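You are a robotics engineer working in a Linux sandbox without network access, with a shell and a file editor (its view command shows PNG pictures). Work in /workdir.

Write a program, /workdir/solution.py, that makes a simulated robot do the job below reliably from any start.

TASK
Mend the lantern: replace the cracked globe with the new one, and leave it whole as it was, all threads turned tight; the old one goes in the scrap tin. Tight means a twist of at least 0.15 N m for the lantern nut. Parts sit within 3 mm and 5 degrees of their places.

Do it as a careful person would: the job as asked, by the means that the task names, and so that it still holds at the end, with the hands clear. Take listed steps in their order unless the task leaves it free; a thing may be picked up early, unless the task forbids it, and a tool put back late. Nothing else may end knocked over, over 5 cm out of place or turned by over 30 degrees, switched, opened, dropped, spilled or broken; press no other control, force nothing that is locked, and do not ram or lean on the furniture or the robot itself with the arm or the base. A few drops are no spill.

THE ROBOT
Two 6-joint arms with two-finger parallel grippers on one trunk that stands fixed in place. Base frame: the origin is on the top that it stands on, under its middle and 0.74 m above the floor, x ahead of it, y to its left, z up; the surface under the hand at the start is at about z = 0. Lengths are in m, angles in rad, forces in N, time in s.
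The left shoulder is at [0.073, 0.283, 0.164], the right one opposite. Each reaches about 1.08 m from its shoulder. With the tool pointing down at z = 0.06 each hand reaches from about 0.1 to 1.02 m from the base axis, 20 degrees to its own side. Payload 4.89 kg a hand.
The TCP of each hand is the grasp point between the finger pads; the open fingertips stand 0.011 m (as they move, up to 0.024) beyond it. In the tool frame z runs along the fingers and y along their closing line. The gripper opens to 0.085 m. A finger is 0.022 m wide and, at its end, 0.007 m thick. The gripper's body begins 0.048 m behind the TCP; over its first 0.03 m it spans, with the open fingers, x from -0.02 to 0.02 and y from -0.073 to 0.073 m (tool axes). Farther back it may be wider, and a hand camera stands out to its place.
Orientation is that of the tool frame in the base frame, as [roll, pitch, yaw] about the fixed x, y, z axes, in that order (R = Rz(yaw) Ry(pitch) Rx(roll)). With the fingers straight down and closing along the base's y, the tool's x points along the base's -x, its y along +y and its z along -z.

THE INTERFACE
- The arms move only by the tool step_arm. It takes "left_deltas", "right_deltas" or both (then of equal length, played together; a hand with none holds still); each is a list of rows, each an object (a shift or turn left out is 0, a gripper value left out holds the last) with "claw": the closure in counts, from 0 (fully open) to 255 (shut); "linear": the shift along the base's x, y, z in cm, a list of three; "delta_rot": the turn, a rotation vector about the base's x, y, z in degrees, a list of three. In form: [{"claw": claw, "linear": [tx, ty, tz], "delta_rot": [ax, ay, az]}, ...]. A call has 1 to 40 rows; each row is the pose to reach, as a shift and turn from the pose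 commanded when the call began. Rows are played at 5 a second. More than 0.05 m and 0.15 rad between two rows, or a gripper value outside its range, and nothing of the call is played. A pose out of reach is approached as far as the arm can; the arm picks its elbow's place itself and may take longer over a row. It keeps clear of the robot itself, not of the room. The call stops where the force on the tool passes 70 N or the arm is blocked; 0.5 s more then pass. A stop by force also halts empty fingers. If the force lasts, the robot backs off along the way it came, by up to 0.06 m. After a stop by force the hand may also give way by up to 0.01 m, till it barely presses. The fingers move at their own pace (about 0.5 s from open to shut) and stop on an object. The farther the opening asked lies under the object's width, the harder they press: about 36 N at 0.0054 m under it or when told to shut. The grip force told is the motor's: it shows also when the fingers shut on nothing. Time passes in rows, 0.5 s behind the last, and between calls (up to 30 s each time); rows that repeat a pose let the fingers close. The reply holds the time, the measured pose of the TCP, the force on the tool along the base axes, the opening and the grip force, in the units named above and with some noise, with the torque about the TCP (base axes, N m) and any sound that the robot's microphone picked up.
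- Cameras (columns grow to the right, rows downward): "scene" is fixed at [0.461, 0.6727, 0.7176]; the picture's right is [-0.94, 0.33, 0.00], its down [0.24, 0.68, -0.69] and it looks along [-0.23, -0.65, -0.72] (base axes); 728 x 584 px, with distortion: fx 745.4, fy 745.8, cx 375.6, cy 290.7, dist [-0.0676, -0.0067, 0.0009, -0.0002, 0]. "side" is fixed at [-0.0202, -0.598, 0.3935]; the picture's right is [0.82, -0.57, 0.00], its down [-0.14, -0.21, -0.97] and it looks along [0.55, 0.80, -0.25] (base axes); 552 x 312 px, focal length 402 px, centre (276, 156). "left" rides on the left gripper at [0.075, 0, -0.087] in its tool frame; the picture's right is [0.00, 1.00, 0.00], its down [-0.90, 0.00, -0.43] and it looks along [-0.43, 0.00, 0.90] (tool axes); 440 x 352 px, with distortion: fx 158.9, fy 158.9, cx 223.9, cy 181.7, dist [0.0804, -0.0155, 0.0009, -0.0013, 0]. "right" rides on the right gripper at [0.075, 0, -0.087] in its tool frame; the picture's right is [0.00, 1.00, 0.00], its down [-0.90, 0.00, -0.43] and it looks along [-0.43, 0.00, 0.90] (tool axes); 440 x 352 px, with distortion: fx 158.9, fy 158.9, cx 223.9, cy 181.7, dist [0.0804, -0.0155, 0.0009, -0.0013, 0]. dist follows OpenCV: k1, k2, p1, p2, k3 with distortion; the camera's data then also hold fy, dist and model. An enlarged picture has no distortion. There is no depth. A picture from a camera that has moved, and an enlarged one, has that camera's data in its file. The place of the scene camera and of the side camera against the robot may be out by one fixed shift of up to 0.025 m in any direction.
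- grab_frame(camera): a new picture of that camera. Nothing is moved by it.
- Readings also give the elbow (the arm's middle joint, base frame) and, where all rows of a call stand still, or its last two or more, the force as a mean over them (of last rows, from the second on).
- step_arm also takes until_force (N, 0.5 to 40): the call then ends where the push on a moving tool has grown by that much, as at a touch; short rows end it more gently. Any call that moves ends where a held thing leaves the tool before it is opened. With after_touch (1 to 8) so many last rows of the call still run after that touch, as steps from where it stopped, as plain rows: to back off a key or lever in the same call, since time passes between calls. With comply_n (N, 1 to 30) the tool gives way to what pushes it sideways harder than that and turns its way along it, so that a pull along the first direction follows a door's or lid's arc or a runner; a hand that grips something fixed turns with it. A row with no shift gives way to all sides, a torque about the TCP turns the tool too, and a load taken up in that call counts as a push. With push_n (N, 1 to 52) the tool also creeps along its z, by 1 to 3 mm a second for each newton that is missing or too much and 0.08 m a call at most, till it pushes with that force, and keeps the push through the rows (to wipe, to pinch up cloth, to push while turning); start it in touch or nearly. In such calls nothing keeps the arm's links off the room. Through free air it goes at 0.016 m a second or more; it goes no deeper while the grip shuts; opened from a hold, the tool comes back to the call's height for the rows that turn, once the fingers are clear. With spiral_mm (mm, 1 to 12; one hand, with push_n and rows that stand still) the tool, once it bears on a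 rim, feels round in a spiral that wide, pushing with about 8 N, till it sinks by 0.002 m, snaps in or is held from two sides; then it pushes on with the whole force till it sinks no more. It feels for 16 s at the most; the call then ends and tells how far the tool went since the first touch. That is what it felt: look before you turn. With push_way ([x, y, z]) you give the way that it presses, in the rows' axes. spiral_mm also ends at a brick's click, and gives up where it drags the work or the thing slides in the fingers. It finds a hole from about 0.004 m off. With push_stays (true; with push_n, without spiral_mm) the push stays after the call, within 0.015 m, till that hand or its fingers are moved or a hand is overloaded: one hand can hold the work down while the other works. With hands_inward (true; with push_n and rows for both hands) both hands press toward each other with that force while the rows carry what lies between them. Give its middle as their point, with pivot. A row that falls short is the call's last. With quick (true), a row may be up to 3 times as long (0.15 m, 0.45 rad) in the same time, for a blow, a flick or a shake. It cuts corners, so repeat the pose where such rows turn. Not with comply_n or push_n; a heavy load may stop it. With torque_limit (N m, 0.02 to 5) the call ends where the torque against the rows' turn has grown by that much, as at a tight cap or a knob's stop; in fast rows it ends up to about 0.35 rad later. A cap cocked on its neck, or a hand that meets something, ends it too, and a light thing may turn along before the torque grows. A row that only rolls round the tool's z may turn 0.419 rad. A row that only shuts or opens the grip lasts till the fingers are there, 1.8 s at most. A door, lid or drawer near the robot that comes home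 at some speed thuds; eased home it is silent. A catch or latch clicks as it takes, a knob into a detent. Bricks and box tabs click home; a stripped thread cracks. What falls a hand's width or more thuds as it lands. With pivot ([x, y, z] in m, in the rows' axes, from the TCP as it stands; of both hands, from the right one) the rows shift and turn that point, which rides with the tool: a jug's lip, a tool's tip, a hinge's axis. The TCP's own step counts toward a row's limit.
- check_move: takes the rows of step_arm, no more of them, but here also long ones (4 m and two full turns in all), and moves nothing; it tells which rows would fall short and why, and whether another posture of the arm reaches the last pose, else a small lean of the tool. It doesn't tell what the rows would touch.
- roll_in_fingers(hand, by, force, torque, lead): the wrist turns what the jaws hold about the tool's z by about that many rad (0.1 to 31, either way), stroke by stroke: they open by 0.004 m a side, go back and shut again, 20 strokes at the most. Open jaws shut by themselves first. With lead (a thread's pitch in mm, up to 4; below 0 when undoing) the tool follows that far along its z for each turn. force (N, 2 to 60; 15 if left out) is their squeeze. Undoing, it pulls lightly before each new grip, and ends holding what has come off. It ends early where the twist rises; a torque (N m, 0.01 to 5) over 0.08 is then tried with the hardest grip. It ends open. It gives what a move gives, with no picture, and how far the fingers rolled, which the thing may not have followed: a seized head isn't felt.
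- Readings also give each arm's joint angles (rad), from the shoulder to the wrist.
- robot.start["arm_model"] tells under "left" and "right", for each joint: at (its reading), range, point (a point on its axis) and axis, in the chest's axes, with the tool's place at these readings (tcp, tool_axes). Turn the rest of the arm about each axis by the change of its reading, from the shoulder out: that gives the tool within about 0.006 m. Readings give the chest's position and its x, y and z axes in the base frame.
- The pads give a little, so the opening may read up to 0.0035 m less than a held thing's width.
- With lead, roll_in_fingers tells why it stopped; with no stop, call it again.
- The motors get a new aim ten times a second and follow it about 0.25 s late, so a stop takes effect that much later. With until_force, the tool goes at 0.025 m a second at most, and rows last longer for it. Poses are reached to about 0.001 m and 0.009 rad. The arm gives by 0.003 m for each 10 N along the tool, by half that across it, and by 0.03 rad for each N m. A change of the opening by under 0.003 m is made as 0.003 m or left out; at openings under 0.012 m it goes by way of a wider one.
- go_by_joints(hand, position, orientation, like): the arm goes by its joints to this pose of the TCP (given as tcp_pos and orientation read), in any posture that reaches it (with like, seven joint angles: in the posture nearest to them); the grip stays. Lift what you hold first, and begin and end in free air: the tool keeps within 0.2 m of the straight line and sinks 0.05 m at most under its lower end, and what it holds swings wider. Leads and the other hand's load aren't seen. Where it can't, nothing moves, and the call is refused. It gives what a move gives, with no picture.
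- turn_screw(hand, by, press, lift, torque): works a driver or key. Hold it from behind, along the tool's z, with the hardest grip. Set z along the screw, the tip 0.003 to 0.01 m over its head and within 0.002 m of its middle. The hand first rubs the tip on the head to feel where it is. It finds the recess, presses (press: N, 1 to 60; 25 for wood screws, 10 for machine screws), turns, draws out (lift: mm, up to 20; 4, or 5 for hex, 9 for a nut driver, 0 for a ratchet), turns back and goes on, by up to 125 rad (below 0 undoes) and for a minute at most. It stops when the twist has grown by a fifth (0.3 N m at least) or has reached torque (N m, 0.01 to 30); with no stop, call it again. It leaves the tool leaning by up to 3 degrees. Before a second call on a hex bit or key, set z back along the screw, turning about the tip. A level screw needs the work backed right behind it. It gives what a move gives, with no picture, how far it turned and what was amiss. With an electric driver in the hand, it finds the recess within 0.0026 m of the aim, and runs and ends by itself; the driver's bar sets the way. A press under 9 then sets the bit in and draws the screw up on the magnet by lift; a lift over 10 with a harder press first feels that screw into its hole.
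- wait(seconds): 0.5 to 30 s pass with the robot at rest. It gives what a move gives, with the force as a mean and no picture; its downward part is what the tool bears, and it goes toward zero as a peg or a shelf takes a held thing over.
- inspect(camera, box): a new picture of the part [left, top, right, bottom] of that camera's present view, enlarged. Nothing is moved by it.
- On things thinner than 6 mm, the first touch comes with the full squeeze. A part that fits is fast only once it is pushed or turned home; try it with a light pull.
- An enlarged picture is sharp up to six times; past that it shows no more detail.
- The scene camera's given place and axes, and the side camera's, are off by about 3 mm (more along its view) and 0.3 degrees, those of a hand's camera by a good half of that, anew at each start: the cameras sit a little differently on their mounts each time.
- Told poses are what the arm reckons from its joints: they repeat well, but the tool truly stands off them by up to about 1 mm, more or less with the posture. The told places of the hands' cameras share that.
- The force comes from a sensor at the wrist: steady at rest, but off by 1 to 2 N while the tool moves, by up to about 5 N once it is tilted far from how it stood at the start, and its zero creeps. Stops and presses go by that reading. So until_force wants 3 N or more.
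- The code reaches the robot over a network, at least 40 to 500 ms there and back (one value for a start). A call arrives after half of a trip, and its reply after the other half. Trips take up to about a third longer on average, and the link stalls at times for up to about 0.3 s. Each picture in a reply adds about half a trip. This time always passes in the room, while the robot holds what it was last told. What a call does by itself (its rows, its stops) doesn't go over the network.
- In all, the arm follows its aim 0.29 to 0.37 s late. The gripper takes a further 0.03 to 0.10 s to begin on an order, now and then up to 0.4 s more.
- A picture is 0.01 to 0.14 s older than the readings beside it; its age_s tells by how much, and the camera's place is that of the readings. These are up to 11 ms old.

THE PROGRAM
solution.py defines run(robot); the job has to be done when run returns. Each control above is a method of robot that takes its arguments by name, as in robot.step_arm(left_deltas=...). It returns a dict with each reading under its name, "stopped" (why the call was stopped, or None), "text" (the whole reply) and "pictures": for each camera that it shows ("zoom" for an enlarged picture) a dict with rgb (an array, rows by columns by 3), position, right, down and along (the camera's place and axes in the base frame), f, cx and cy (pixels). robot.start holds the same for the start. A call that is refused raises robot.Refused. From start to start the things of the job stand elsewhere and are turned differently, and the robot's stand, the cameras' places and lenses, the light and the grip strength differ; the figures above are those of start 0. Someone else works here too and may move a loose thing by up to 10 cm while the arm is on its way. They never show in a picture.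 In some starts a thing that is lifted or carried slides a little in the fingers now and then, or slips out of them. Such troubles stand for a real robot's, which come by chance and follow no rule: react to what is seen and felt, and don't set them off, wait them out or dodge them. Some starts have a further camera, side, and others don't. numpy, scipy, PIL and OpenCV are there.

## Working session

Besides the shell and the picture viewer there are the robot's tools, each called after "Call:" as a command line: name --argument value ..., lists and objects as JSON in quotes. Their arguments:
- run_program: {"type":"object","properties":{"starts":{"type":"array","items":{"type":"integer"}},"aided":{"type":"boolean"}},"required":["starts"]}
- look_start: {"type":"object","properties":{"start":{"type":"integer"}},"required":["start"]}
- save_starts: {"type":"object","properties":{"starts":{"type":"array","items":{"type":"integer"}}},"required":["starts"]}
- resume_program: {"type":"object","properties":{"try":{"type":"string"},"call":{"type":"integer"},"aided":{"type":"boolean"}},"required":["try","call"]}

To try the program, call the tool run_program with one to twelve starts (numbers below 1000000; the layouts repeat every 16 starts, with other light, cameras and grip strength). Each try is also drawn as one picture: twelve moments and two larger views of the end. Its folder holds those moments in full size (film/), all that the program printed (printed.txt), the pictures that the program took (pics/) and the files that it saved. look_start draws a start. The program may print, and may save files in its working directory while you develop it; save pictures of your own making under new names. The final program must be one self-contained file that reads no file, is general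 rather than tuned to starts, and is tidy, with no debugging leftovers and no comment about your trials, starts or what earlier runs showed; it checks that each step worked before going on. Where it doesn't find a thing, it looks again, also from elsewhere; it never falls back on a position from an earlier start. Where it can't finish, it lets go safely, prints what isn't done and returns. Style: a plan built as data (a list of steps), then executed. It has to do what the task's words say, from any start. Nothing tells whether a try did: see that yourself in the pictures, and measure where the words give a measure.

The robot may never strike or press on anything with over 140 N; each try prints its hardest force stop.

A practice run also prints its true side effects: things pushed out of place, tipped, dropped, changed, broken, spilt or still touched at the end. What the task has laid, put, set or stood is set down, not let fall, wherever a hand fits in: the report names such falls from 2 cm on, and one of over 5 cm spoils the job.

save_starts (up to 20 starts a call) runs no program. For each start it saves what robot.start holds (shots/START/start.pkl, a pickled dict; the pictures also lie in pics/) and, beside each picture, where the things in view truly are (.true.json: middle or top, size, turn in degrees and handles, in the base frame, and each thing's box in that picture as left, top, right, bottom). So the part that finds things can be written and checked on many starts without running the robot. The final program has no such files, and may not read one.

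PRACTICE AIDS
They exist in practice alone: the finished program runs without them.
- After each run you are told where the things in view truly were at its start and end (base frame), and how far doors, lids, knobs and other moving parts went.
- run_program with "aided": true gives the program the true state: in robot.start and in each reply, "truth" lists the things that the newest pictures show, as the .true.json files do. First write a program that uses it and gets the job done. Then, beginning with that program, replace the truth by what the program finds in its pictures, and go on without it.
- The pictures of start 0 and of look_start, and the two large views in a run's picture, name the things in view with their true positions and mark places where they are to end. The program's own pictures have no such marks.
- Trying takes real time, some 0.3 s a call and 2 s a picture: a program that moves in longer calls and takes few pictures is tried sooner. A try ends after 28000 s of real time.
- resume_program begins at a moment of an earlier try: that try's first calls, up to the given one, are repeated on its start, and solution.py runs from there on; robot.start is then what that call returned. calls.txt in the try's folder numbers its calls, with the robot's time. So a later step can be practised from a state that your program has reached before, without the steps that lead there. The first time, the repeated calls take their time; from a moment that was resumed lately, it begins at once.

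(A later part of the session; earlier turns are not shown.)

View /workdir/pics/sc0.png

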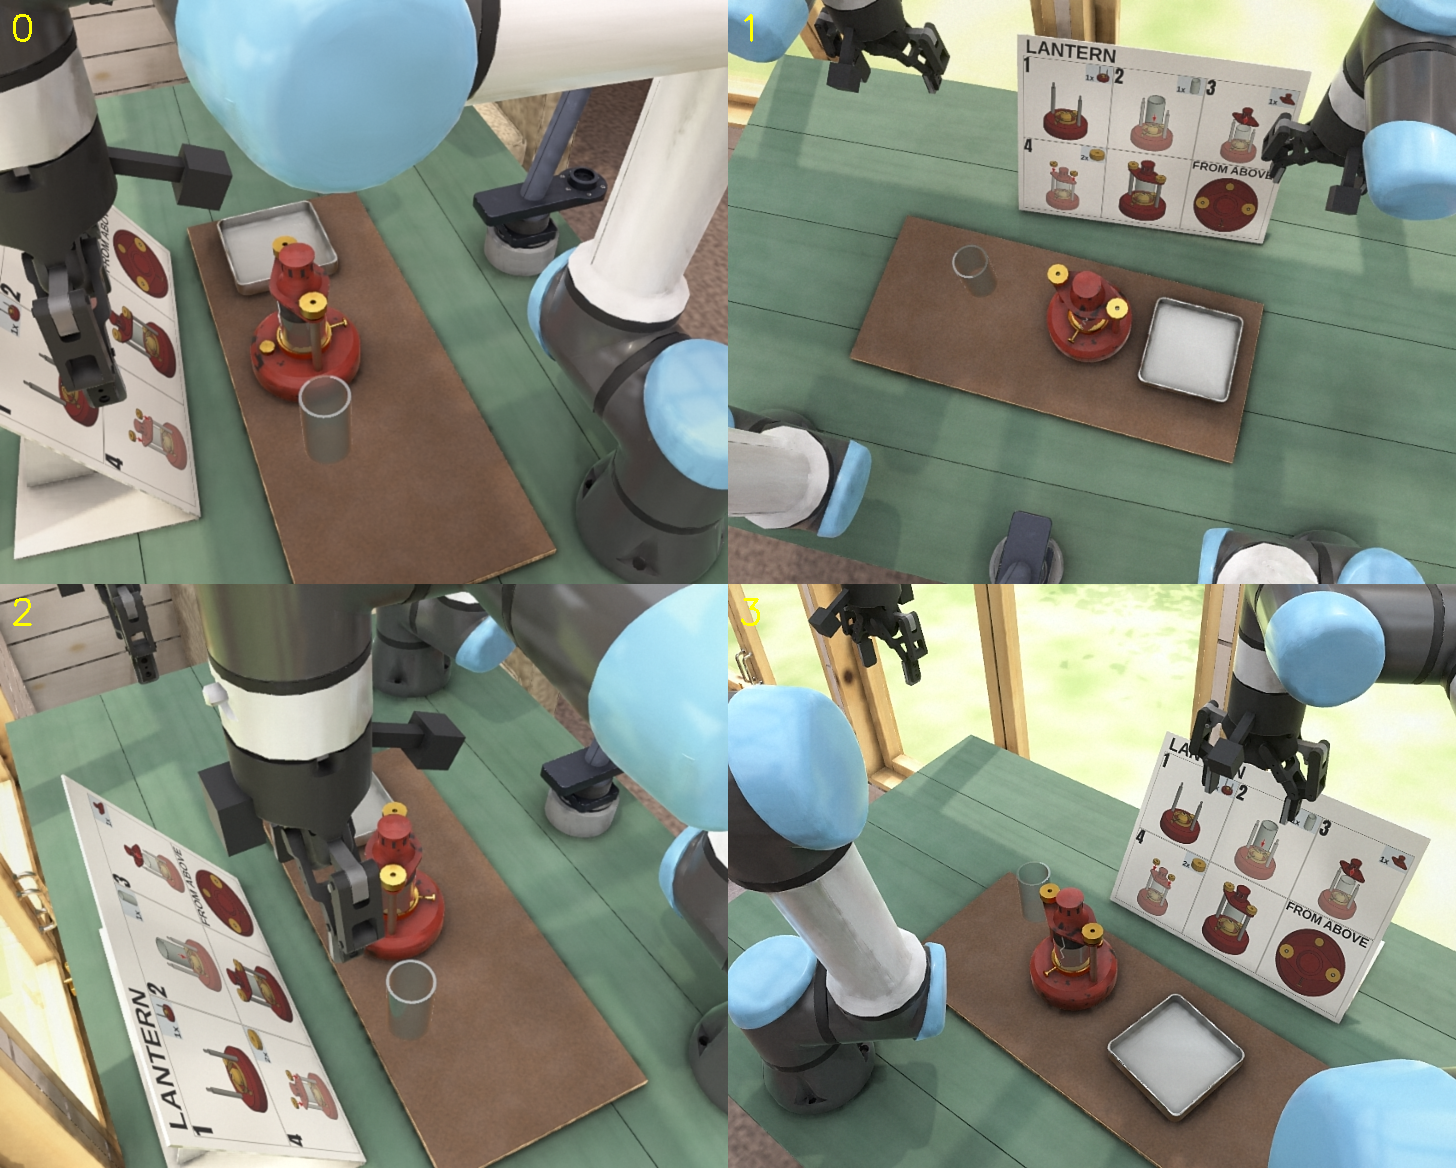

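View /workdir/pics/sc1.png

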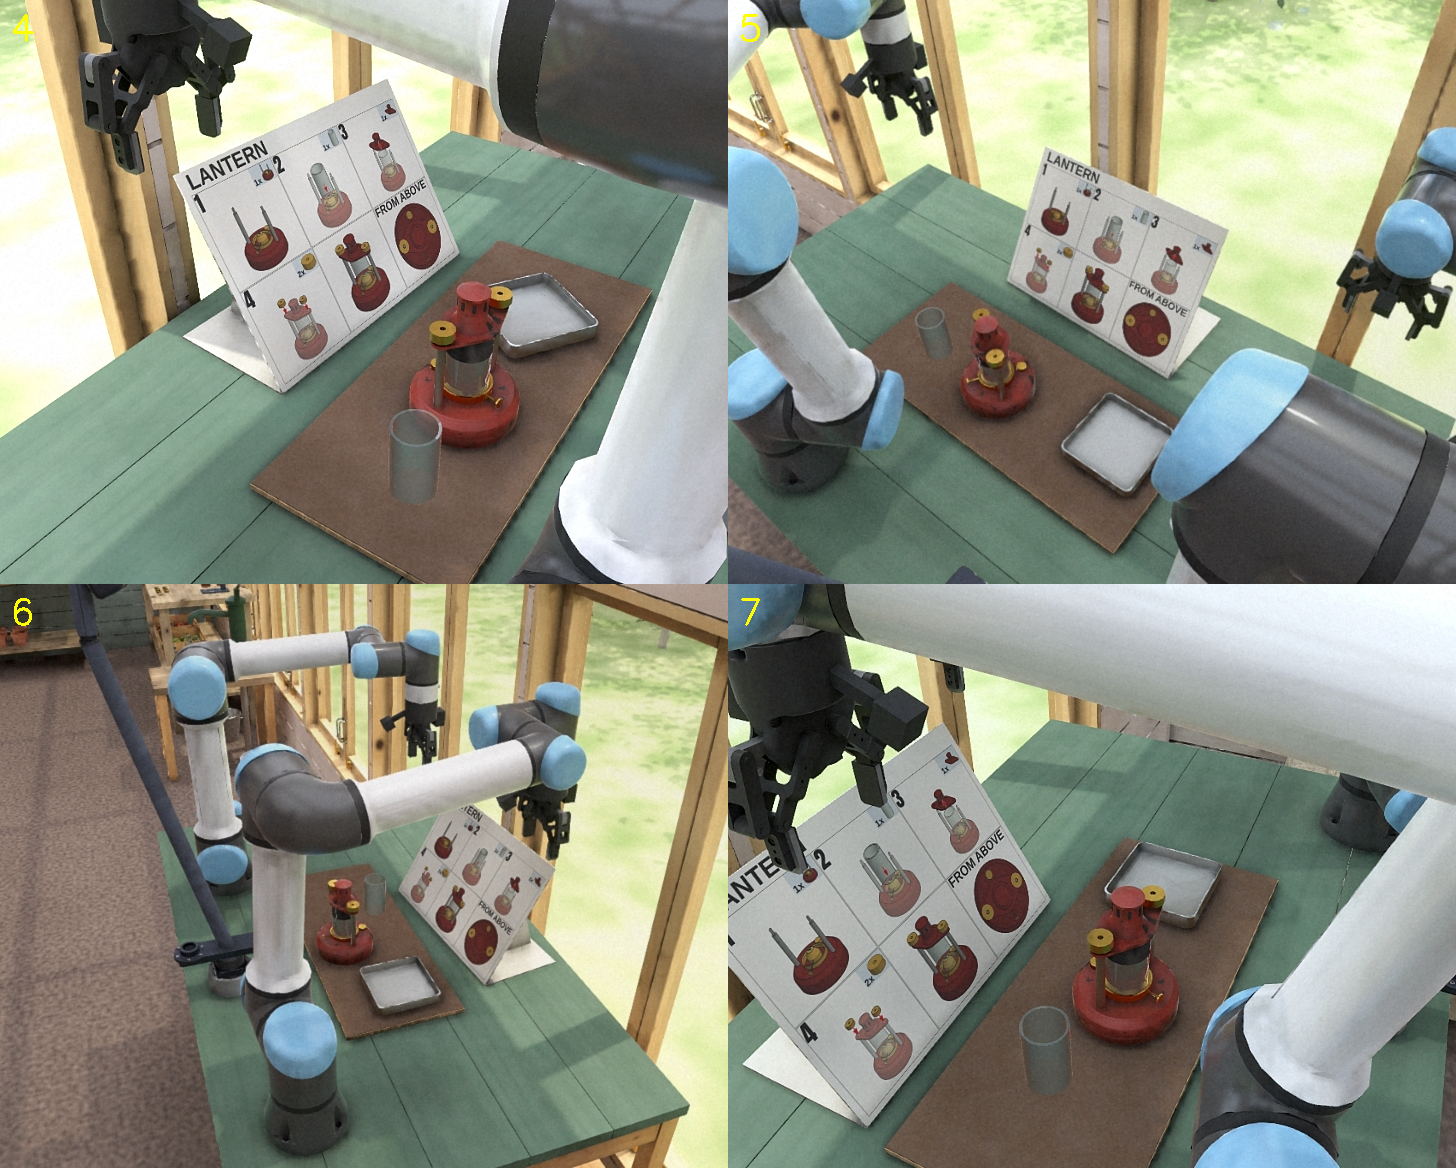

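View /workdir/pics/sc2.png

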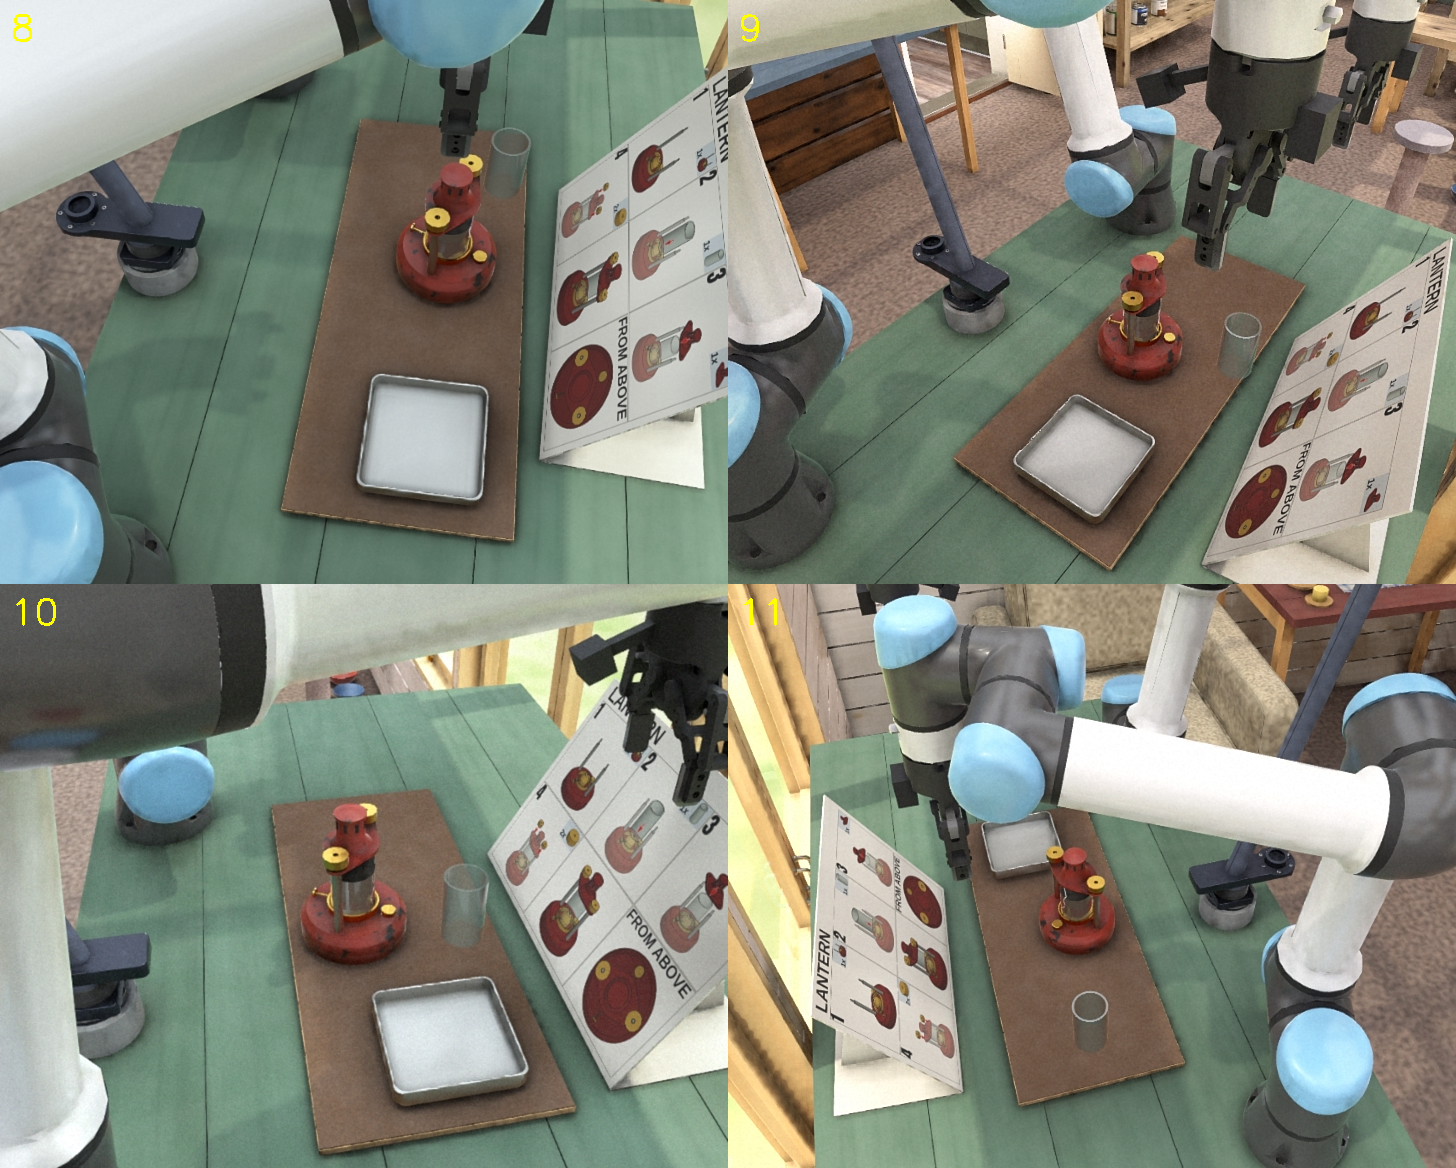

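View /workdir/pics/sc3.png

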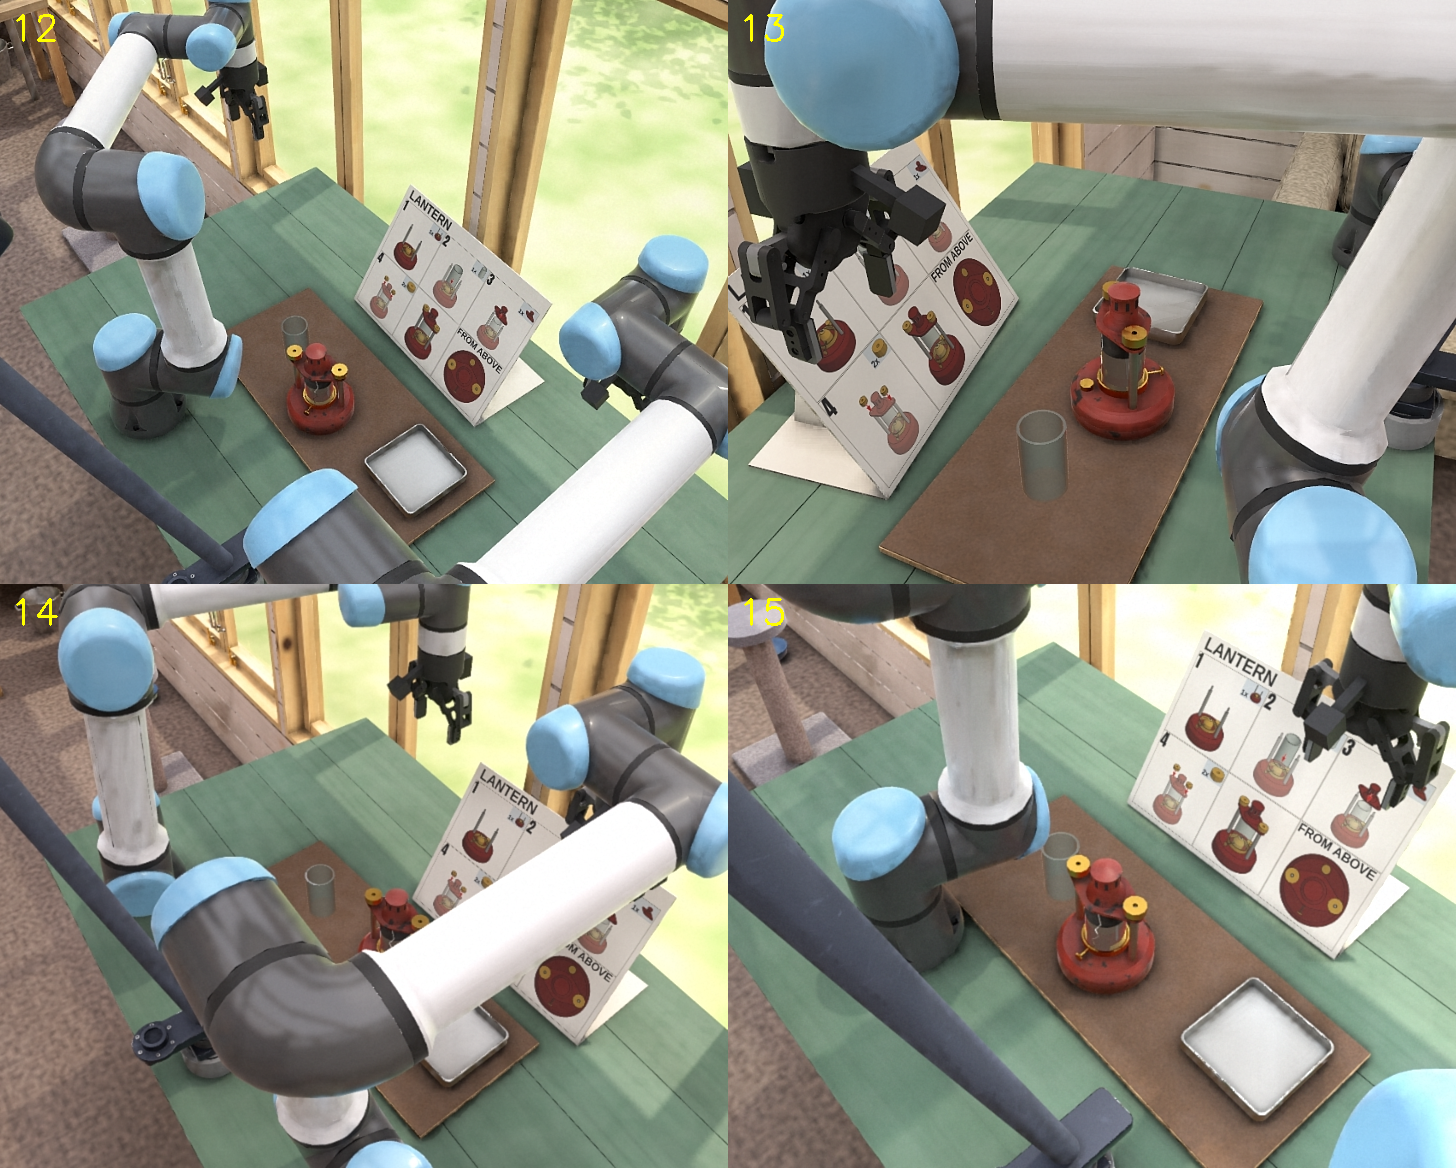

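```bash
cd /workdir; cat > truth.py <<'E'
import json,glob,sys
def truth(i):
    out={}
    for f in sorted(glob.glob(f'shots/{i}/pics/*.true.json')):
        for t in json.load(open(f))['things']:
            if 'centre' not in t: continue
            k=(t['name'],tuple(t['centre']))
            out[k]=t
    return list(out.values())
if __name__=='__main__':
  for i in sys.argv[1:]:
    print('--',i)
    for t in sorted(truth(i),key=lambda t:t['name']):
        if 'size' in t: print('  ',t['name'],t['centre'],t['size'],t['yaw'],t['foot_top_z'])
E
python3 truth.py $(seq 0 15)
```

```text
-- 0
   cracked globe [0.344, 0.1, 0.097] [0.054, 0.054, 0.09] -87.0 [0.052, 0.142]
   globe [0.353, 0.223, 0.057] [0.054, 0.054, 0.09] -146.0 [0.012, 0.102]
   lantern hood [0.344, 0.1, 0.17] [0.12, 0.066, 0.052] -87.0 [0.144, 0.196]
   lantern leaflet [0.586, 0.045, 0.133] [0.42, 0.193, 0.265] -94.0 [0.0, 0.265]
   lantern nut [0.341, 0.148, 0.155] [0.029, 0.029, 0.016] -87.0 [0.147, 0.163]
   lantern nut [0.346, 0.052, 0.155] [0.029, 0.029, 0.016] -87.0 [0.147, 0.163]
   lantern tank [0.344, 0.1, 0.086] [0.132, 0.132, 0.148] -87.0 [0.012, 0.16]
   lantern work board [0.307, 0.112, 0.006] [0.62, 0.26, 0.012] -89.0 [0.0, 0.012]
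   scrap tin [0.331, -0.097, 0.025] [0.14, 0.14, 0.025] -89.0 [0.012, 0.037]
-- 1
   cracked globe [0.373, -0.008, 0.097] [0.054, 0.054, 0.09] -110.0 [0.052, 0.142]
   globe [0.404, 0.181, 0.057] [0.054, 0.054, 0.09] -8.0 [0.012, 0.102]
   lantern hood [0.373, -0.008, 0.17] [0.12, 0.066, 0.052] -110.0 [0.144, 0.196]
   lantern leaflet [0.655, -0.049, 0.133] [0.42, 0.193, 0.265] -87.0 [0.0, 0.265]
   lantern nut [0.389, 0.037, 0.155] [0.029, 0.029, 0.016] -110.0 [0.147, 0.163]
   lantern nut [0.357, -0.054, 0.155] [0.029, 0.029, 0.016] -110.0 [0.147, 0.163]
   lantern tank [0.373, -0.008, 0.086] [0.132, 0.132, 0.148] -110.0 [0.012, 0.16]
   lantern work board [0.35, 0.038, 0.006] [0.62, 0.26, 0.012] -93.0 [0.0, 0.012]
   scrap tin [0.358, -0.173, 0.025] [0.14, 0.14, 0.025] -93.0 [0.012, 0.037]
-- 2
   cracked globe [0.341, 0.049, 0.097] [0.054, 0.054, 0.09] -119.0 [0.052, 0.142]
   globe [0.391, 0.187, 0.057] [0.054, 0.054, 0.09] 105.0 [0.012, 0.102]
   lantern hood [0.341, 0.049, 0.17] [0.12, 0.066, 0.052] -119.0 [0.144, 0.196]
   lantern leaflet [0.599, 0.096, 0.133] [0.42, 0.193, 0.265] -91.0 [0.0, 0.265]
   lantern nut [0.364, 0.091, 0.155] [0.029, 0.029, 0.016] -119.0 [0.147, 0.163]
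   lantern nut [0.317, 0.007, 0.155] [0.029, 0.029, 0.016] -119.0 [0.147, 0.163]
   lantern tank [0.341, 0.049, 0.086] [0.132, 0.132, 0.148] -119.0 [0.012, 0.16]
   scrap tin [0.321, -0.147, 0.025] [0.14, 0.14, 0.025] -92.0 [0.012, 0.037]
-- 3
   cracked globe [0.387, 0.216, 0.097] [0.054, 0.054, 0.09] -105.0 [0.052, 0.142]
   globe [0.457, 0.345, 0.057] [0.054, 0.054, 0.09] 139.0 [0.012, 0.102]
   lantern hood [0.387, 0.216, 0.17] [0.12, 0.066, 0.052] -105.0 [0.144, 0.196]
   lantern leaflet [0.646, 0.052, 0.133] [0.42, 0.193, 0.265] -91.0 [0.0, 0.265]
   lantern nut [0.4, 0.262, 0.155] [0.029, 0.029, 0.016] -105.0 [0.147, 0.163]
   lantern nut [0.375, 0.169, 0.155] [0.029, 0.029, 0.016] -105.0 [0.147, 0.163]
   lantern tank [0.387, 0.216, 0.086] [0.132, 0.132, 0.148] -105.0 [0.012, 0.16]
   lantern work board [0.355, 0.144, 0.006] [0.62, 0.26, 0.012] -93.0 [0.0, 0.012]
   scrap tin [0.352, 0.014, 0.025] [0.14, 0.14, 0.025] -14.0 [0.012, 0.037]
-- 4
   cracked globe [0.295, 0.047, 0.097] [0.054, 0.054, 0.09] -103.0 [0.052, 0.142]
   globe [0.284, 0.182, 0.057] [0.054, 0.054, 0.09] -59.0 [0.012, 0.102]
   lantern hood [0.295, 0.047, 0.17] [0.12, 0.066, 0.052] -103.0 [0.144, 0.196]
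   lantern leaflet [0.586, -0.073, 0.133] [0.42, 0.193, 0.265] -93.0 [0.0, 0.265]
   lantern nut [0.306, 0.094, 0.155] [0.029, 0.029, 0.016] -103.0 [0.147, 0.163]
   lantern nut [0.284, 0.0, 0.155] [0.029, 0.029, 0.016] -103.0 [0.147, 0.163]
   lantern tank [0.295, 0.047, 0.086] [0.132, 0.132, 0.148] -103.0 [0.012, 0.16]
   lantern work board [0.307, -0.031, 0.006] [0.62, 0.26, 0.012] -90.0 [0.0, 0.012]
   scrap tin [0.303, -0.163, 0.025] [0.14, 0.14, 0.025] -125.0 [0.012, 0.037]
-- 5
   cracked globe [0.354, 0.235, 0.097] [0.054, 0.054, 0.09] -123.0 [0.052, 0.142]
   globe [0.353, 0.393, 0.057] [0.054, 0.054, 0.09] -63.0 [0.012, 0.102]
   lantern hood [0.355, 0.235, 0.17] [0.12, 0.066, 0.052] -123.0 [0.143, 0.196]
   lantern nut [0.38, 0.276, 0.155] [0.029, 0.029, 0.016] -123.0 [0.147, 0.163]
   lantern nut [0.328, 0.195, 0.155] [0.029, 0.029, 0.016] -123.0 [0.147, 0.163]
   lantern tank [0.354, 0.235, 0.086] [0.132, 0.132, 0.148] -123.0 [0.012, 0.16]
-- 6
   cracked globe [0.268, 0.025, 0.097] [0.054, 0.054, 0.09] -82.0 [0.052, 0.142]
   globe [0.385, 0.15, 0.057] [0.054, 0.054, 0.09] 85.0 [0.012, 0.102]
   lantern hood [0.268, 0.025, 0.17] [0.12, 0.066, 0.052] -82.0 [0.144, 0.196]
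   lantern leaflet [0.594, 0.028, 0.133] [0.42, 0.193, 0.265] -83.0 [0.0, 0.265]
   lantern nut [0.261, 0.073, 0.155] [0.029, 0.029, 0.016] -82.0 [0.147, 0.163]
   lantern nut [0.275, -0.022, 0.155] [0.029, 0.029, 0.016] -82.0 [0.147, 0.163]
   lantern tank [0.268, 0.025, 0.086] [0.132, 0.132, 0.148] -82.0 [0.012, 0.16]
   lantern work board [0.315, 0.057, 0.006] [0.62, 0.26, 0.012] -90.0 [0.0, 0.012]
-- 7
   cracked globe [0.286, 0.122, 0.097] [0.054, 0.054, 0.09] -106.0 [0.052, 0.142]
   globe [0.326, 0.256, 0.057] [0.054, 0.054, 0.09] 73.0 [0.012, 0.102]
   lantern hood [0.286, 0.122, 0.17] [0.12, 0.066, 0.052] -106.0 [0.144, 0.196]
   lantern leaflet [0.569, 0.179, 0.133] [0.42, 0.193, 0.265] -92.0 [0.0, 0.265]
   lantern nut [0.299, 0.168, 0.155] [0.029, 0.029, 0.016] -106.0 [0.147, 0.163]
   lantern nut [0.272, 0.076, 0.155] [0.029, 0.029, 0.016] -106.0 [0.147, 0.163]
   lantern tank [0.286, 0.122, 0.086] [0.132, 0.132, 0.148] -106.0 [0.012, 0.16]
   lantern work board [0.304, 0.103, 0.006] [0.62, 0.26, 0.012] -92.0 [0.0, 0.012]
   scrap tin [0.316, -0.108, 0.025] [0.14, 0.14, 0.025] -92.0 [0.012, 0.037]
-- 8
   cracked globe [0.385, 0.051, 0.097] [0.054, 0.054, 0.09] -110.0 [0.052, 0.142]
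   globe [0.455, 0.203, 0.057] [0.054, 0.054, 0.09] 18.0 [0.012, 0.102]
   lantern hood [0.385, 0.051, 0.17] [0.12, 0.066, 0.052] -110.0 [0.144, 0.196]
   lantern leaflet [0.626, -0.003, 0.133] [0.42, 0.193, 0.265] -93.0 [0.0, 0.265]
   lantern nut [0.401, 0.096, 0.155] [0.029, 0.029, 0.016] -110.0 [0.147, 0.163]
   lantern nut [0.369, 0.006, 0.155] [0.029, 0.029, 0.016] -110.0 [0.147, 0.163]
   lantern tank [0.385, 0.051, 0.086] [0.132, 0.132, 0.148] -110.0 [0.012, 0.16]
   lantern work board [0.362, 0.002, 0.006] [0.62, 0.26, 0.012] -90.0 [0.0, 0.012]
   scrap tin [0.384, -0.208, 0.025] [0.14, 0.14, 0.025] -90.0 [0.012, 0.037]
-- 9
   cracked globe [0.28, 0.09, 0.097] [0.054, 0.054, 0.09] -75.0 [0.052, 0.142]
   globe [0.418, 0.149, 0.057] [0.054, 0.054, 0.09] -121.0 [0.012, 0.102]
   lantern hood [0.28, 0.09, 0.17] [0.12, 0.066, 0.052] -75.0 [0.144, 0.196]
   lantern leaflet [0.595, 0.074, 0.133] [0.42, 0.193, 0.265] -82.0 [0.0, 0.265]
   lantern nut [0.268, 0.137, 0.155] [0.029, 0.029, 0.016] -75.0 [0.147, 0.163]
   lantern nut [0.293, 0.044, 0.155] [0.029, 0.029, 0.016] -75.0 [0.147, 0.163]
   lantern tank [0.28, 0.09, 0.086] [0.132, 0.132, 0.148] -75.0 [0.012, 0.16]
   lantern work board [0.31, 0.089, 0.006] [0.62, 0.26, 0.012] -89.0 [0.0, 0.012]
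   scrap tin [0.335, -0.121, 0.025] [0.14, 0.14, 0.025] -89.0 [0.012, 0.037]
-- 10
   cracked globe [0.309, 0.091, 0.097] [0.054, 0.054, 0.09] -120.0 [0.052, 0.142]
   globe [0.441, 0.058, 0.057] [0.054, 0.054, 0.09] -94.0 [0.012, 0.102]
   lantern hood [0.309, 0.091, 0.17] [0.12, 0.066, 0.052] -120.0 [0.144, 0.196]
   lantern leaflet [0.625, 0.015, 0.133] [0.42, 0.193, 0.265] -90.0 [0.0, 0.265]
   lantern nut [0.333, 0.133, 0.155] [0.029, 0.029, 0.016] -120.0 [0.147, 0.163]
   lantern nut [0.285, 0.049, 0.155] [0.029, 0.029, 0.016] -120.0 [0.147, 0.163]
   lantern tank [0.309, 0.091, 0.086] [0.132, 0.132, 0.148] -120.0 [0.012, 0.16]
   lantern work board [0.356, 0.098, 0.006] [0.62, 0.26, 0.012] -90.0 [0.0, 0.012]
   scrap tin [0.375, -0.112, 0.025] [0.14, 0.14, 0.025] -90.0 [0.012, 0.037]
-- 11
   cracked globe [0.274, -0.025, 0.097] [0.054, 0.054, 0.09] -60.0 [0.052, 0.142]
   globe [0.309, 0.2, 0.057] [0.054, 0.054, 0.09] -20.0 [0.012, 0.102]
   lantern hood [0.274, -0.025, 0.17] [0.12, 0.066, 0.052] -60.0 [0.144, 0.196]
   lantern leaflet [0.601, 0.02, 0.133] [0.42, 0.193, 0.265] -93.0 [0.0, 0.265]
   lantern nut [0.25, 0.016, 0.155] [0.029, 0.029, 0.016] -60.0 [0.147, 0.163]
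   lantern nut [0.298, -0.067, 0.155] [0.029, 0.029, 0.016] -60.0 [0.147, 0.163]
   lantern tank [0.274, -0.025, 0.086] [0.132, 0.132, 0.148] -60.0 [0.012, 0.16]
   scrap tin [0.33, -0.24, 0.025] [0.14, 0.14, 0.025] -90.0 [0.012, 0.037]
-- 12
   cracked globe [0.325, 0.197, 0.097] [0.054, 0.054, 0.09] -66.0 [0.052, 0.142]
   globe [0.369, 0.339, 0.057] [0.054, 0.054, 0.09] 63.0 [0.012, 0.102]
   lantern hood [0.325, 0.197, 0.17] [0.12, 0.066, 0.052] -66.0 [0.144, 0.196]
   lantern nut [0.306, 0.241, 0.155] [0.029, 0.029, 0.016] -66.0 [0.147, 0.163]
   lantern nut [0.345, 0.153, 0.155] [0.029, 0.029, 0.016] -66.0 [0.147, 0.163]
   lantern tank [0.325, 0.197, 0.086] [0.132, 0.132, 0.148] -66.0 [0.012, 0.16]
-- 13
   cracked globe [0.336, 0.108, 0.097] [0.054, 0.054, 0.09] -55.0 [0.052, 0.142]
   globe [0.372, 0.265, 0.057] [0.054, 0.054, 0.09] -75.0 [0.012, 0.102]
   lantern hood [0.336, 0.108, 0.17] [0.12, 0.066, 0.052] -55.0 [0.144, 0.196]
   lantern leaflet [0.65, 0.148, 0.133] [0.42, 0.193, 0.265] -84.0 [0.0, 0.265]
   lantern nut [0.309, 0.148, 0.155] [0.029, 0.029, 0.016] -55.0 [0.147, 0.163]
   lantern nut [0.363, 0.069, 0.155] [0.029, 0.029, 0.016] -55.0 [0.147, 0.163]
   lantern tank [0.336, 0.108, 0.086] [0.132, 0.132, 0.148] -55.0 [0.012, 0.16]
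   scrap tin [0.368, -0.105, 0.025] [0.14, 0.14, 0.025] -92.0 [0.012, 0.037]
-- 14
   cracked globe [0.345, -0.027, 0.097] [0.054, 0.054, 0.09] -72.0 [0.052, 0.142]
   globe [0.308, 0.161, 0.057] [0.054, 0.054, 0.09] 56.0 [0.012, 0.102]
   lantern hood [0.345, -0.027, 0.17] [0.12, 0.066, 0.052] -72.0 [0.144, 0.196]
   lantern leaflet [0.58, -0.113, 0.133] [0.42, 0.193, 0.265] -85.0 [0.0, 0.265]
   lantern nut [0.331, 0.019, 0.155] [0.029, 0.029, 0.016] -72.0 [0.147, 0.163]
   lantern nut [0.36, -0.072, 0.155] [0.029, 0.029, 0.016] -72.0 [0.147, 0.163]
   lantern tank [0.345, -0.027, 0.086] [0.132, 0.132, 0.148] -72.0 [0.012, 0.16]
   lantern work board [0.297, 0.006, 0.006] [0.62, 0.26, 0.012] -86.0 [0.0, 0.012]
   scrap tin [0.333, -0.202, 0.025] [0.14, 0.14, 0.025] -86.0 [0.012, 0.037]
-- 15
   cracked globe [0.234, 0.197, 0.097] [0.054, 0.054, 0.09] -86.0 [0.052, 0.142]
   globe [0.268, 0.328, 0.057] [0.054, 0.054, 0.09] -169.0 [0.012, 0.102]
   lantern hood [0.234, 0.197, 0.17] [0.12, 0.066, 0.052] -86.0 [0.144, 0.196]
   lantern leaflet [0.564, 0.191, 0.133] [0.42, 0.193, 0.265] -90.0 [0.0, 0.265]
   lantern nut [0.231, 0.245, 0.155] [0.029, 0.029, 0.016] -86.0 [0.147, 0.163]
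   lantern nut [0.238, 0.149, 0.155] [0.029, 0.029, 0.016] -86.0 [0.147, 0.163]
   lantern tank [0.234, 0.197, 0.086] [0.132, 0.132, 0.148] -86.0 [0.012, 0.16]
   lantern work board [0.26, 0.173, 0.006] [0.62, 0.26, 0.012] -92.0 [0.0, 0.012]
   scrap tin [0.274, -0.037, 0.025] [0.14, 0.14, 0.025] -92.0 [0.012, 0.037]
```

```bash
cd /workdir; cat > solution.py <<'E'
import numpy as np, cv2, pickle
from scipy.spatial.transform import Rotation as Rot

def down(yaw):
    return Rot.from_euler('z', yaw, degrees=True) * Rot.from_euler('xyz', [np.pi, 0, np.pi])

class A:
    def __init__(s, robot):
        s.r = robot; s.last = robot.start
    def pose(s, h):
        return np.array(s.last[h + '_tcp_pos']), Rot.from_euler('xyz', s.last[h + '_orientation'])
    def move(s, h, p, R=None, claw=None, step=0.04, **kw):
        p0, R0 = s.pose(h)
        d = np.array(p) - p0
        rv = np.zeros(3) if R is None else (R * R0.inv()).as_rotvec()
        n = int(max(1, np.ceil(np.linalg.norm(d) / step), np.ceil(np.linalg.norm(rv) / 0.13)))
        rows = [dict(linear=list(d * 100 * k / n), delta_rot=list(np.degrees(rv) * k / n)) for k in range(1, n + 1)]
        if claw is not None:
            for r in rows: r['claw'] = claw
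        s.last = s.r.step_arm(**{h + '_deltas': rows}, **kw)
        print(h, np.round(p, 4), '->', s.last[h + '_tcp_pos'], s.last['stopped'], s.last['t'])
        return s.last

def run(robot):
    a = A(robot)
    T = {t['name']: t for t in robot.start['truth']}
    c = np.array(T['lantern tank']['centre'])
    a.move('right', [0.45, -0.35, 0.35])
    print(a.last['text']); print(a.last.keys(), a.last['pictures'].keys())
    a.move('left', [c[0], c[1], 0.36])
    r = robot.inspect(camera='left', box=[0, 0, 440, 352]); print(r['text'], r['pictures']['zoom']['rgb'].shape, {k: v for k, v in r['pictures']['zoom'].items() if k != 'rgb'})
    r = robot.inspect(camera='left', box=[150, 80, 300, 200]); print(r['text'], r['pictures']['zoom']['rgb'].shape, {k: v for k, v in r['pictures']['zoom'].items() if k != 'rgb'})
    a.move('left', [c[0], c[1], 0.24])
    r = robot.grab_frame(camera='left'); print(r['text'])
    r = robot.inspect(camera='left', box=[140, 100, 310, 240]); print(r['text'], r['pictures']['zoom']['rgb'].shape, {k: v for k, v in r['pictures']['zoom'].items() if k != 'rgb'})
    a.move('left', [c[0], c[1] + 0.2, 0.36])
    r = robot.inspect(camera='side', box=[185, 150, 285, 265]); print(r['text'], r['pictures']['zoom']['rgb'].shape, {k: v for k, v in r['pictures']['zoom'].items() if k != 'rgb'})
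    r = robot.inspect(camera='side', box=[250, 100, 430, 290])
    r = robot.inspect(camera='scene', box=[220, 220, 400, 480])
E
```

```text
(no output)
```

Call:
run_program --starts '[0]' --aided true

```text
start 0: the program ran to its end; ended at 9 s after 11 calls; force stops 0; side effects: none; picture: runs/002_start0/film.png
truly, at the start (base frame, m): lantern tank middle [0.344, 0.1, 0.086], turned -87.0 degrees; globe middle [0.353, 0.223, 0.057], turned -146.0 degrees; lantern hood middle [0.344, 0.1, 0.17], turned -87.0 degrees; lantern nut middle [0.341, 0.148, 0.155], turned -87.0 degrees; lantern nut middle [0.346, 0.052, 0.155], turned -87.0 degrees; cracked globe middle [0.344, 0.1, 0.097], turned -87.0 degrees; scrap tin top [0.331, -0.097, 0.016], turned -89.0 degrees; lantern leaflet middle [0.586, 0.045, 0.133], turned -94.0 degrees; left sixth garden window middle [0.83, -0.118, 0.229], turned to 0.0 degrees (shut 0.0, open 70.0); right fifth garden window middle [0.83, 0.468, 0.229], turned to 0.0 degrees (shut 0.0, open 70.0); scrap tin middle [0.331, -0.097, 0.025], turned -89.0 degrees; lantern work board middle [0.307, 0.112, 0.006], turned -89.0 degrees
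truly, at the end (base frame, m): lantern tank middle [0.344, 0.1, 0.086], turned -87.0 degrees; globe middle [0.353, 0.223, 0.057], turned -146.0 degrees; lantern hood middle [0.344, 0.1, 0.17], turned -87.0 degrees; lantern nut middle [0.341, 0.148, 0.155], turned -87.0 degrees; lantern nut middle [0.346, 0.052, 0.155], turned -87.0 degrees; cracked globe middle [0.344, 0.1, 0.097], turned -87.0 degrees; scrap tin top [0.331, -0.097, 0.016], turned -89.0 degrees; lantern work board middle [0.307, 0.112, 0.006], turned -89.0 degrees; scrap tin middle [0.331, -0.097, 0.025], turned -89.0 degrees; lantern leaflet middle [0.586, 0.045, 0.133], turned -94.0 degrees
truly, parts that move: left sixth garden window turns from 0 (shut) to 70 (open) degrees: 0 at the start, 0 to 0 on the way, 0 at the end; right fifth garden window turns from 0 (shut) to 70 (open) degrees: 0 at the start, 0 to 0 on the way, 0 at the end
02, 0.04, 0.0]
left_grip_width: 0.0852
left_gripper_force: 0.2
left_joint angles: [-0.096, -0.096, 0.0, 1.571, 1.473, 1.571, -0.096]
left_elbow: [0.0201, 0.409, 0.587]
right_tcp_pos: [0.4495, -0.3502, 0.3492]
right_orientation: [3.138, 0.004, 3.141]
right_wrist_force: [-0.2, -0.2, -0.2]
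right_moment: [0.03, -0.01, 0.0]
right_grip_width: 0.0852
right_gripper_force: 0.1
right_joint angles: [-0.169, -0.286, 0.0, 1.808, 1.524, 1.567, -0.171]
right_elbow: [-0.0567, -0.3928, 0.572]
right joints allow a turn about the tool's z of: [3.142, -2.793]
chest position: [0.0001, 0.0001, 0.1642]
chest axes: [[1.0, -0.0001, 0.0], [0.0001, 1.0, 0.0], [0.0, 0.0, 1.0]]
dict_keys(['stopped', 'text', 't', 'left_tcp_pos', 'left_orientation', 'left_wrist_force', 'left_moment', 'left_grip_width', 'left_gripper_force', 'left_joint angles', 'left_elbow', 'right_tcp_pos', 'right_orientation', 'right_wrist_force', 'right_moment', 'right_grip_width', 'right_gripper_force', 'right_joint angles', 'right_elbow', "right joints allow a turn about the tool's z of", 'chest position', 'chest axes', 'truth', 'pictures']) dict_keys([])
left [0.344 0.1   0.36 ] -> [0.3432, 0.1, 0.3604] None 4.7
1.06 times; it has an f, cx and cy of its own (351, 440, 3) {'position': array([0.2674, 0.0996, 0.4478]), 'right': array([-0.0014,  1.    ,  0.0023]), 'down': array([9.026e-01, 3.000e-04, 4.304e-01]), 'along': array([ 0.4304,  0.0028, -0.9026]), 'f': 169.1, 'cx': 222.5, 'cy': 180.8, 'age_s': 0.021}
2.99 times; it has an f, cx and cy of its own (351, 440, 3) {'position': array([0.2675, 0.0998, 0.4478]), 'right': array([-0.0014,  1.    ,  0.0016]), 'down': array([9.029e-01, 6.000e-04, 4.299e-01]), 'along': array([ 0.4299,  0.0021, -0.9029]), 'f': 474.5, 'cx': 216.4, 'cy': 295.8, 'age_s': 0.038}
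left [0.344 0.1   0.24 ] -> [0.3445, 0.1006, 0.2399] None 6.6
taken
2.54 times; it has an f, cx and cy of its own (351, 440, 3) {'position': array([0.2688, 0.1001, 0.3275]), 'right': array([-0.0015,  1.    ,  0.001 ]), 'down': array([9.031e-01, 9.000e-04, 4.293e-01]), 'along': array([ 0.4293,  0.0015, -0.9031]), 'f': 404.1, 'cx': 216.9, 'cy': 204.0, 'age_s': 0.032}
left [0.344 0.3   0.36 ] -> [0.3441, 0.2999, 0.3593] None 8.9
2.71 times; it has an f, cx and cy of its own (312, 552, 3) {'position': array([-0.0202, -0.598 ,  0.3935]), 'right': array([ 0.822 , -0.5695,  0.    ]), 'down': array([-0.1431, -0.2066, -0.9679]), 'along': array([ 0.5512,  0.7956, -0.2513]), 'f': 1091.5, 'cx': 387.2, 'cy': 16.3, 'age_s': 0.102}
```

```bash
cd /workdir; ls -R runs/002_start0; cat runs/002_start0/calls.txt; cat runs/002_start0/printed.txt | head -30
```

```text
runs/002_start0:
calls.txt
film
film.png
pics
printed.txt
solution.py

runs/002_start0/film:
00_0s.png
01_0s.png
02_0s.png
03_7s.png
04_7s.png
05_7s.png
06_7s.png
07_7s.png
08_7s.png
09_9s.png
10_9s.png
11_9s.png

runs/002_start0/pics:
000_left.json
000_left.png
000_right.json
000_right.png
000_scene.json
000_scene.png
000_side.json
000_side.png
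003_zoom.json
003_zoom.png
004_zoom.json
004_zoom.png
007_left.json
007_left.png
008_zoom.json
008_zoom.png
010_zoom.json
010_zoom.png
011_zoom.json
011_zoom.png
012_zoom.json
012_zoom.png
1 2.4 s step_arm
2 4.7 s step_arm
3 4.8 s inspect
4 5.0 s inspect
5 6.6 s step_arm
6 6.7 s grab_frame
7 6.8 s inspect
8 8.9 s step_arm
9 9.0 s inspect
10 9.1 s inspect
11 9.2 s inspect
right [ 0.45 -0.35  0.35] -> [0.4495, -0.3502, 0.3492] None 2.4
t: 2.4
left_tcp_pos: [0.52, 0.3298, 0.3827]
left_orientation: [3.142, -0.002, 3.141]
left_wrist_force: [0.3, -0.1, 0.3]
left_moment: [0.02, 0.04, 0.0]
left_grip_width: 0.0852
left_gripper_force: 0.2
left_joint angles: [-0.096, -0.096, 0.0, 1.571, 1.473, 1.571, -0.096]
left_elbow: [0.0201, 0.409, 0.587]
right_tcp_pos: [0.4495, -0.3502, 0.3492]
right_orientation: [3.138, 0.004, 3.141]
right_wrist_force: [-0.2, -0.2, -0.2]
right_moment: [0.03, -0.01, 0.0]
right_grip_width: 0.0852
right_gripper_force: 0.1
right_joint angles: [-0.169, -0.286, 0.0, 1.808, 1.524, 1.567, -0.171]
right_elbow: [-0.0567, -0.3928, 0.572]
right joints allow a turn about the tool's z of: [3.142, -2.793]
chest position: [0.0001, 0.0001, 0.1642]
chest axes: [[1.0, -0.0001, 0.0], [0.0001, 1.0, 0.0], [0.0, 0.0, 1.0]]
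dict_keys(['stopped', 'text', 't', 'left_tcp_pos', 'left_orientation', 'left_wrist_force', 'left_moment', 'left_grip_width', 'left_gripper_force', 'left_joint angles', 'left_elbow', 'right_tcp_pos', 'right_orientation', 'right_wrist_force', 'right_moment', 'right_grip_width', 'right_gripper_force', 'right_joint angles', 'right_elbow', "right joints allow a turn about the tool's z of", 'chest position', 'chest axes', 'truth', 'pictures']) dict_keys([])
left [0.344 0.1   0.36 ] -> [0.3432, 0.1, 0.3604] None 4.7
1.06 times; it has an f, cx and cy of its own (351, 440, 3) {'position': array([0.2674, 0.0996, 0.4478]), 'right': array([-0.0014,  1.    ,  0.0023]), 'down': array([9.026e-01, 3.000e-04, 4.304e-01]), 'along': array([ 0.4304,  0.0028, -0.9026]), 'f': 169.1, 'cx': 222.5, 'cy': 180.8, 'age_s': 0.021}
2.99 times; it has an f, cx and cy of its own (351, 440, 3) {'position': array([0.2675, 0.0998, 0.4478]), 'right': array([-0.0014,  1.    ,  0.0016]), 'down': array([9.029e-01, 6.000e-04, 4.299e-01]), 'along': array([ 0.4299,  0.0021, -0.9029]), 'f': 474.5, 'cx': 216.4, 'cy': 295.8, 'age_s': 0.038}
left [0.344 0.1   0.24 ] -> [0.3445, 0.1006, 0.2399] None 6.6
taken
2.54 times; it has an f, cx and cy of its own (351, 440, 3) {'position': array([0.2688, 0.1001, 0.3275]), 'right': array([-0.0015,  1.    ,  0.001 ]), 'down': array([9.031e-01, 9.000e-04, 4.293e-01]), 'along': array([ 0.4293,  0.0015, -0.9031]), 'f': 404.1, 'cx': 216.9, 'cy': 204.0, 'age_s': 0.032}
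left [0.344 0.3   0.36 ] -> [0.3441, 0.2999, 0.3593] None 8.9
2.71 times; it has an f, cx and cy of its own (312, 552, 3) {'position': array([-0.0202, -0.598 ,  0.3935]), 'right': array([ 0.822 , -0.5695,  0.    ]), 'down': array([-0.1431, -0.2066, -0.9679]), 'along': array([ 0.5512,  0.7956, -0.2513]), 'f': 1091.5, 'cx': 387.2, 'cy': 16.3, 'age_s': 0.102}
```

View /workdir/runs/002_start0/film.png

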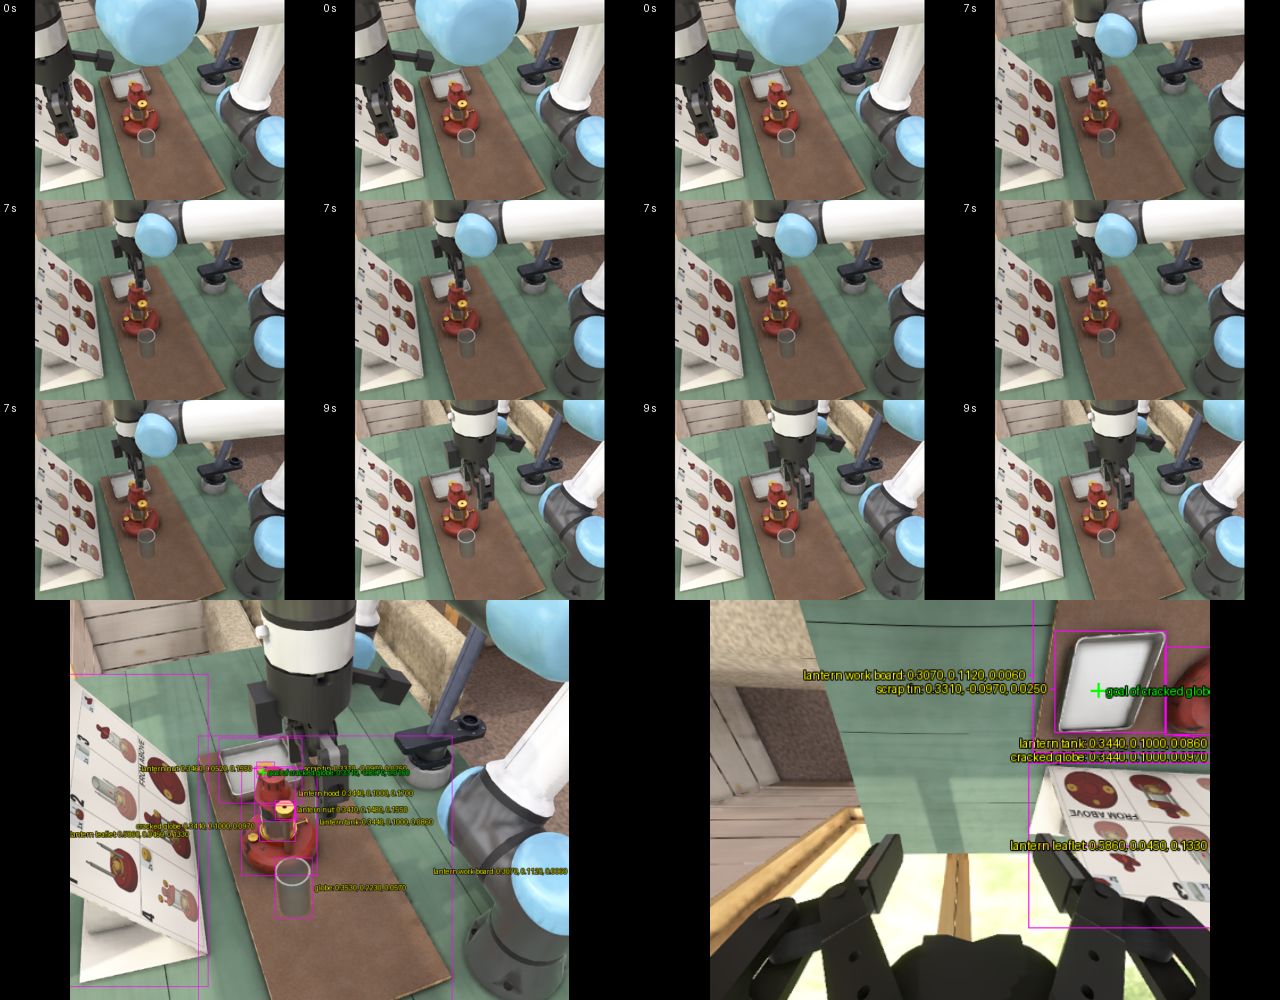

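```bash
cd /workdir; cat > mont.py <<'E'
import cv2, numpy as np, sys, os
def mont(files,out,cols=3,w=520,h=416):
    ims=[]
    for f in files:
        im=cv2.imread(f) if isinstance(f,str) else f
        s=min(w/im.shape[1],h/im.shape[0])
        im=cv2.resize(im,None,fx=s,fy=s,interpolation=cv2.INTER_CUBIC if s>1 else cv2.INTER_AREA)
        c=np.zeros((h,w,3),np.uint8); c[:im.shape[0],:im.shape[1]]=im[:h,:w]
        if isinstance(f,str): cv2.putText(c,os.path.basename(f)[:-4],(4,16),0,0.55,(0,255,255),1)
        ims.append(c)
    while len(ims)%cols: ims.append(np.zeros((h,w,3),np.uint8))
    cv2.imwrite(out,np.vstack([np.hstack(ims[i:i+cols]) for i in range(0,len(ims),cols)]))
if __name__=='__main__':
    cols=int(sys.argv[1]); w=int(sys.argv[2])
    mont(sys.argv[3:],'pics/m.png',cols,w,int(w*0.8))
E
cd /workdir; P=runs/002_start0/pics; python3 mont.py 3 600 $P/003_zoom.png $P/004_zoom.png $P/008_zoom.png $P/010_zoom.png $P/011_zoom.png $P/012_zoom.png
```

```text
(no output)
```

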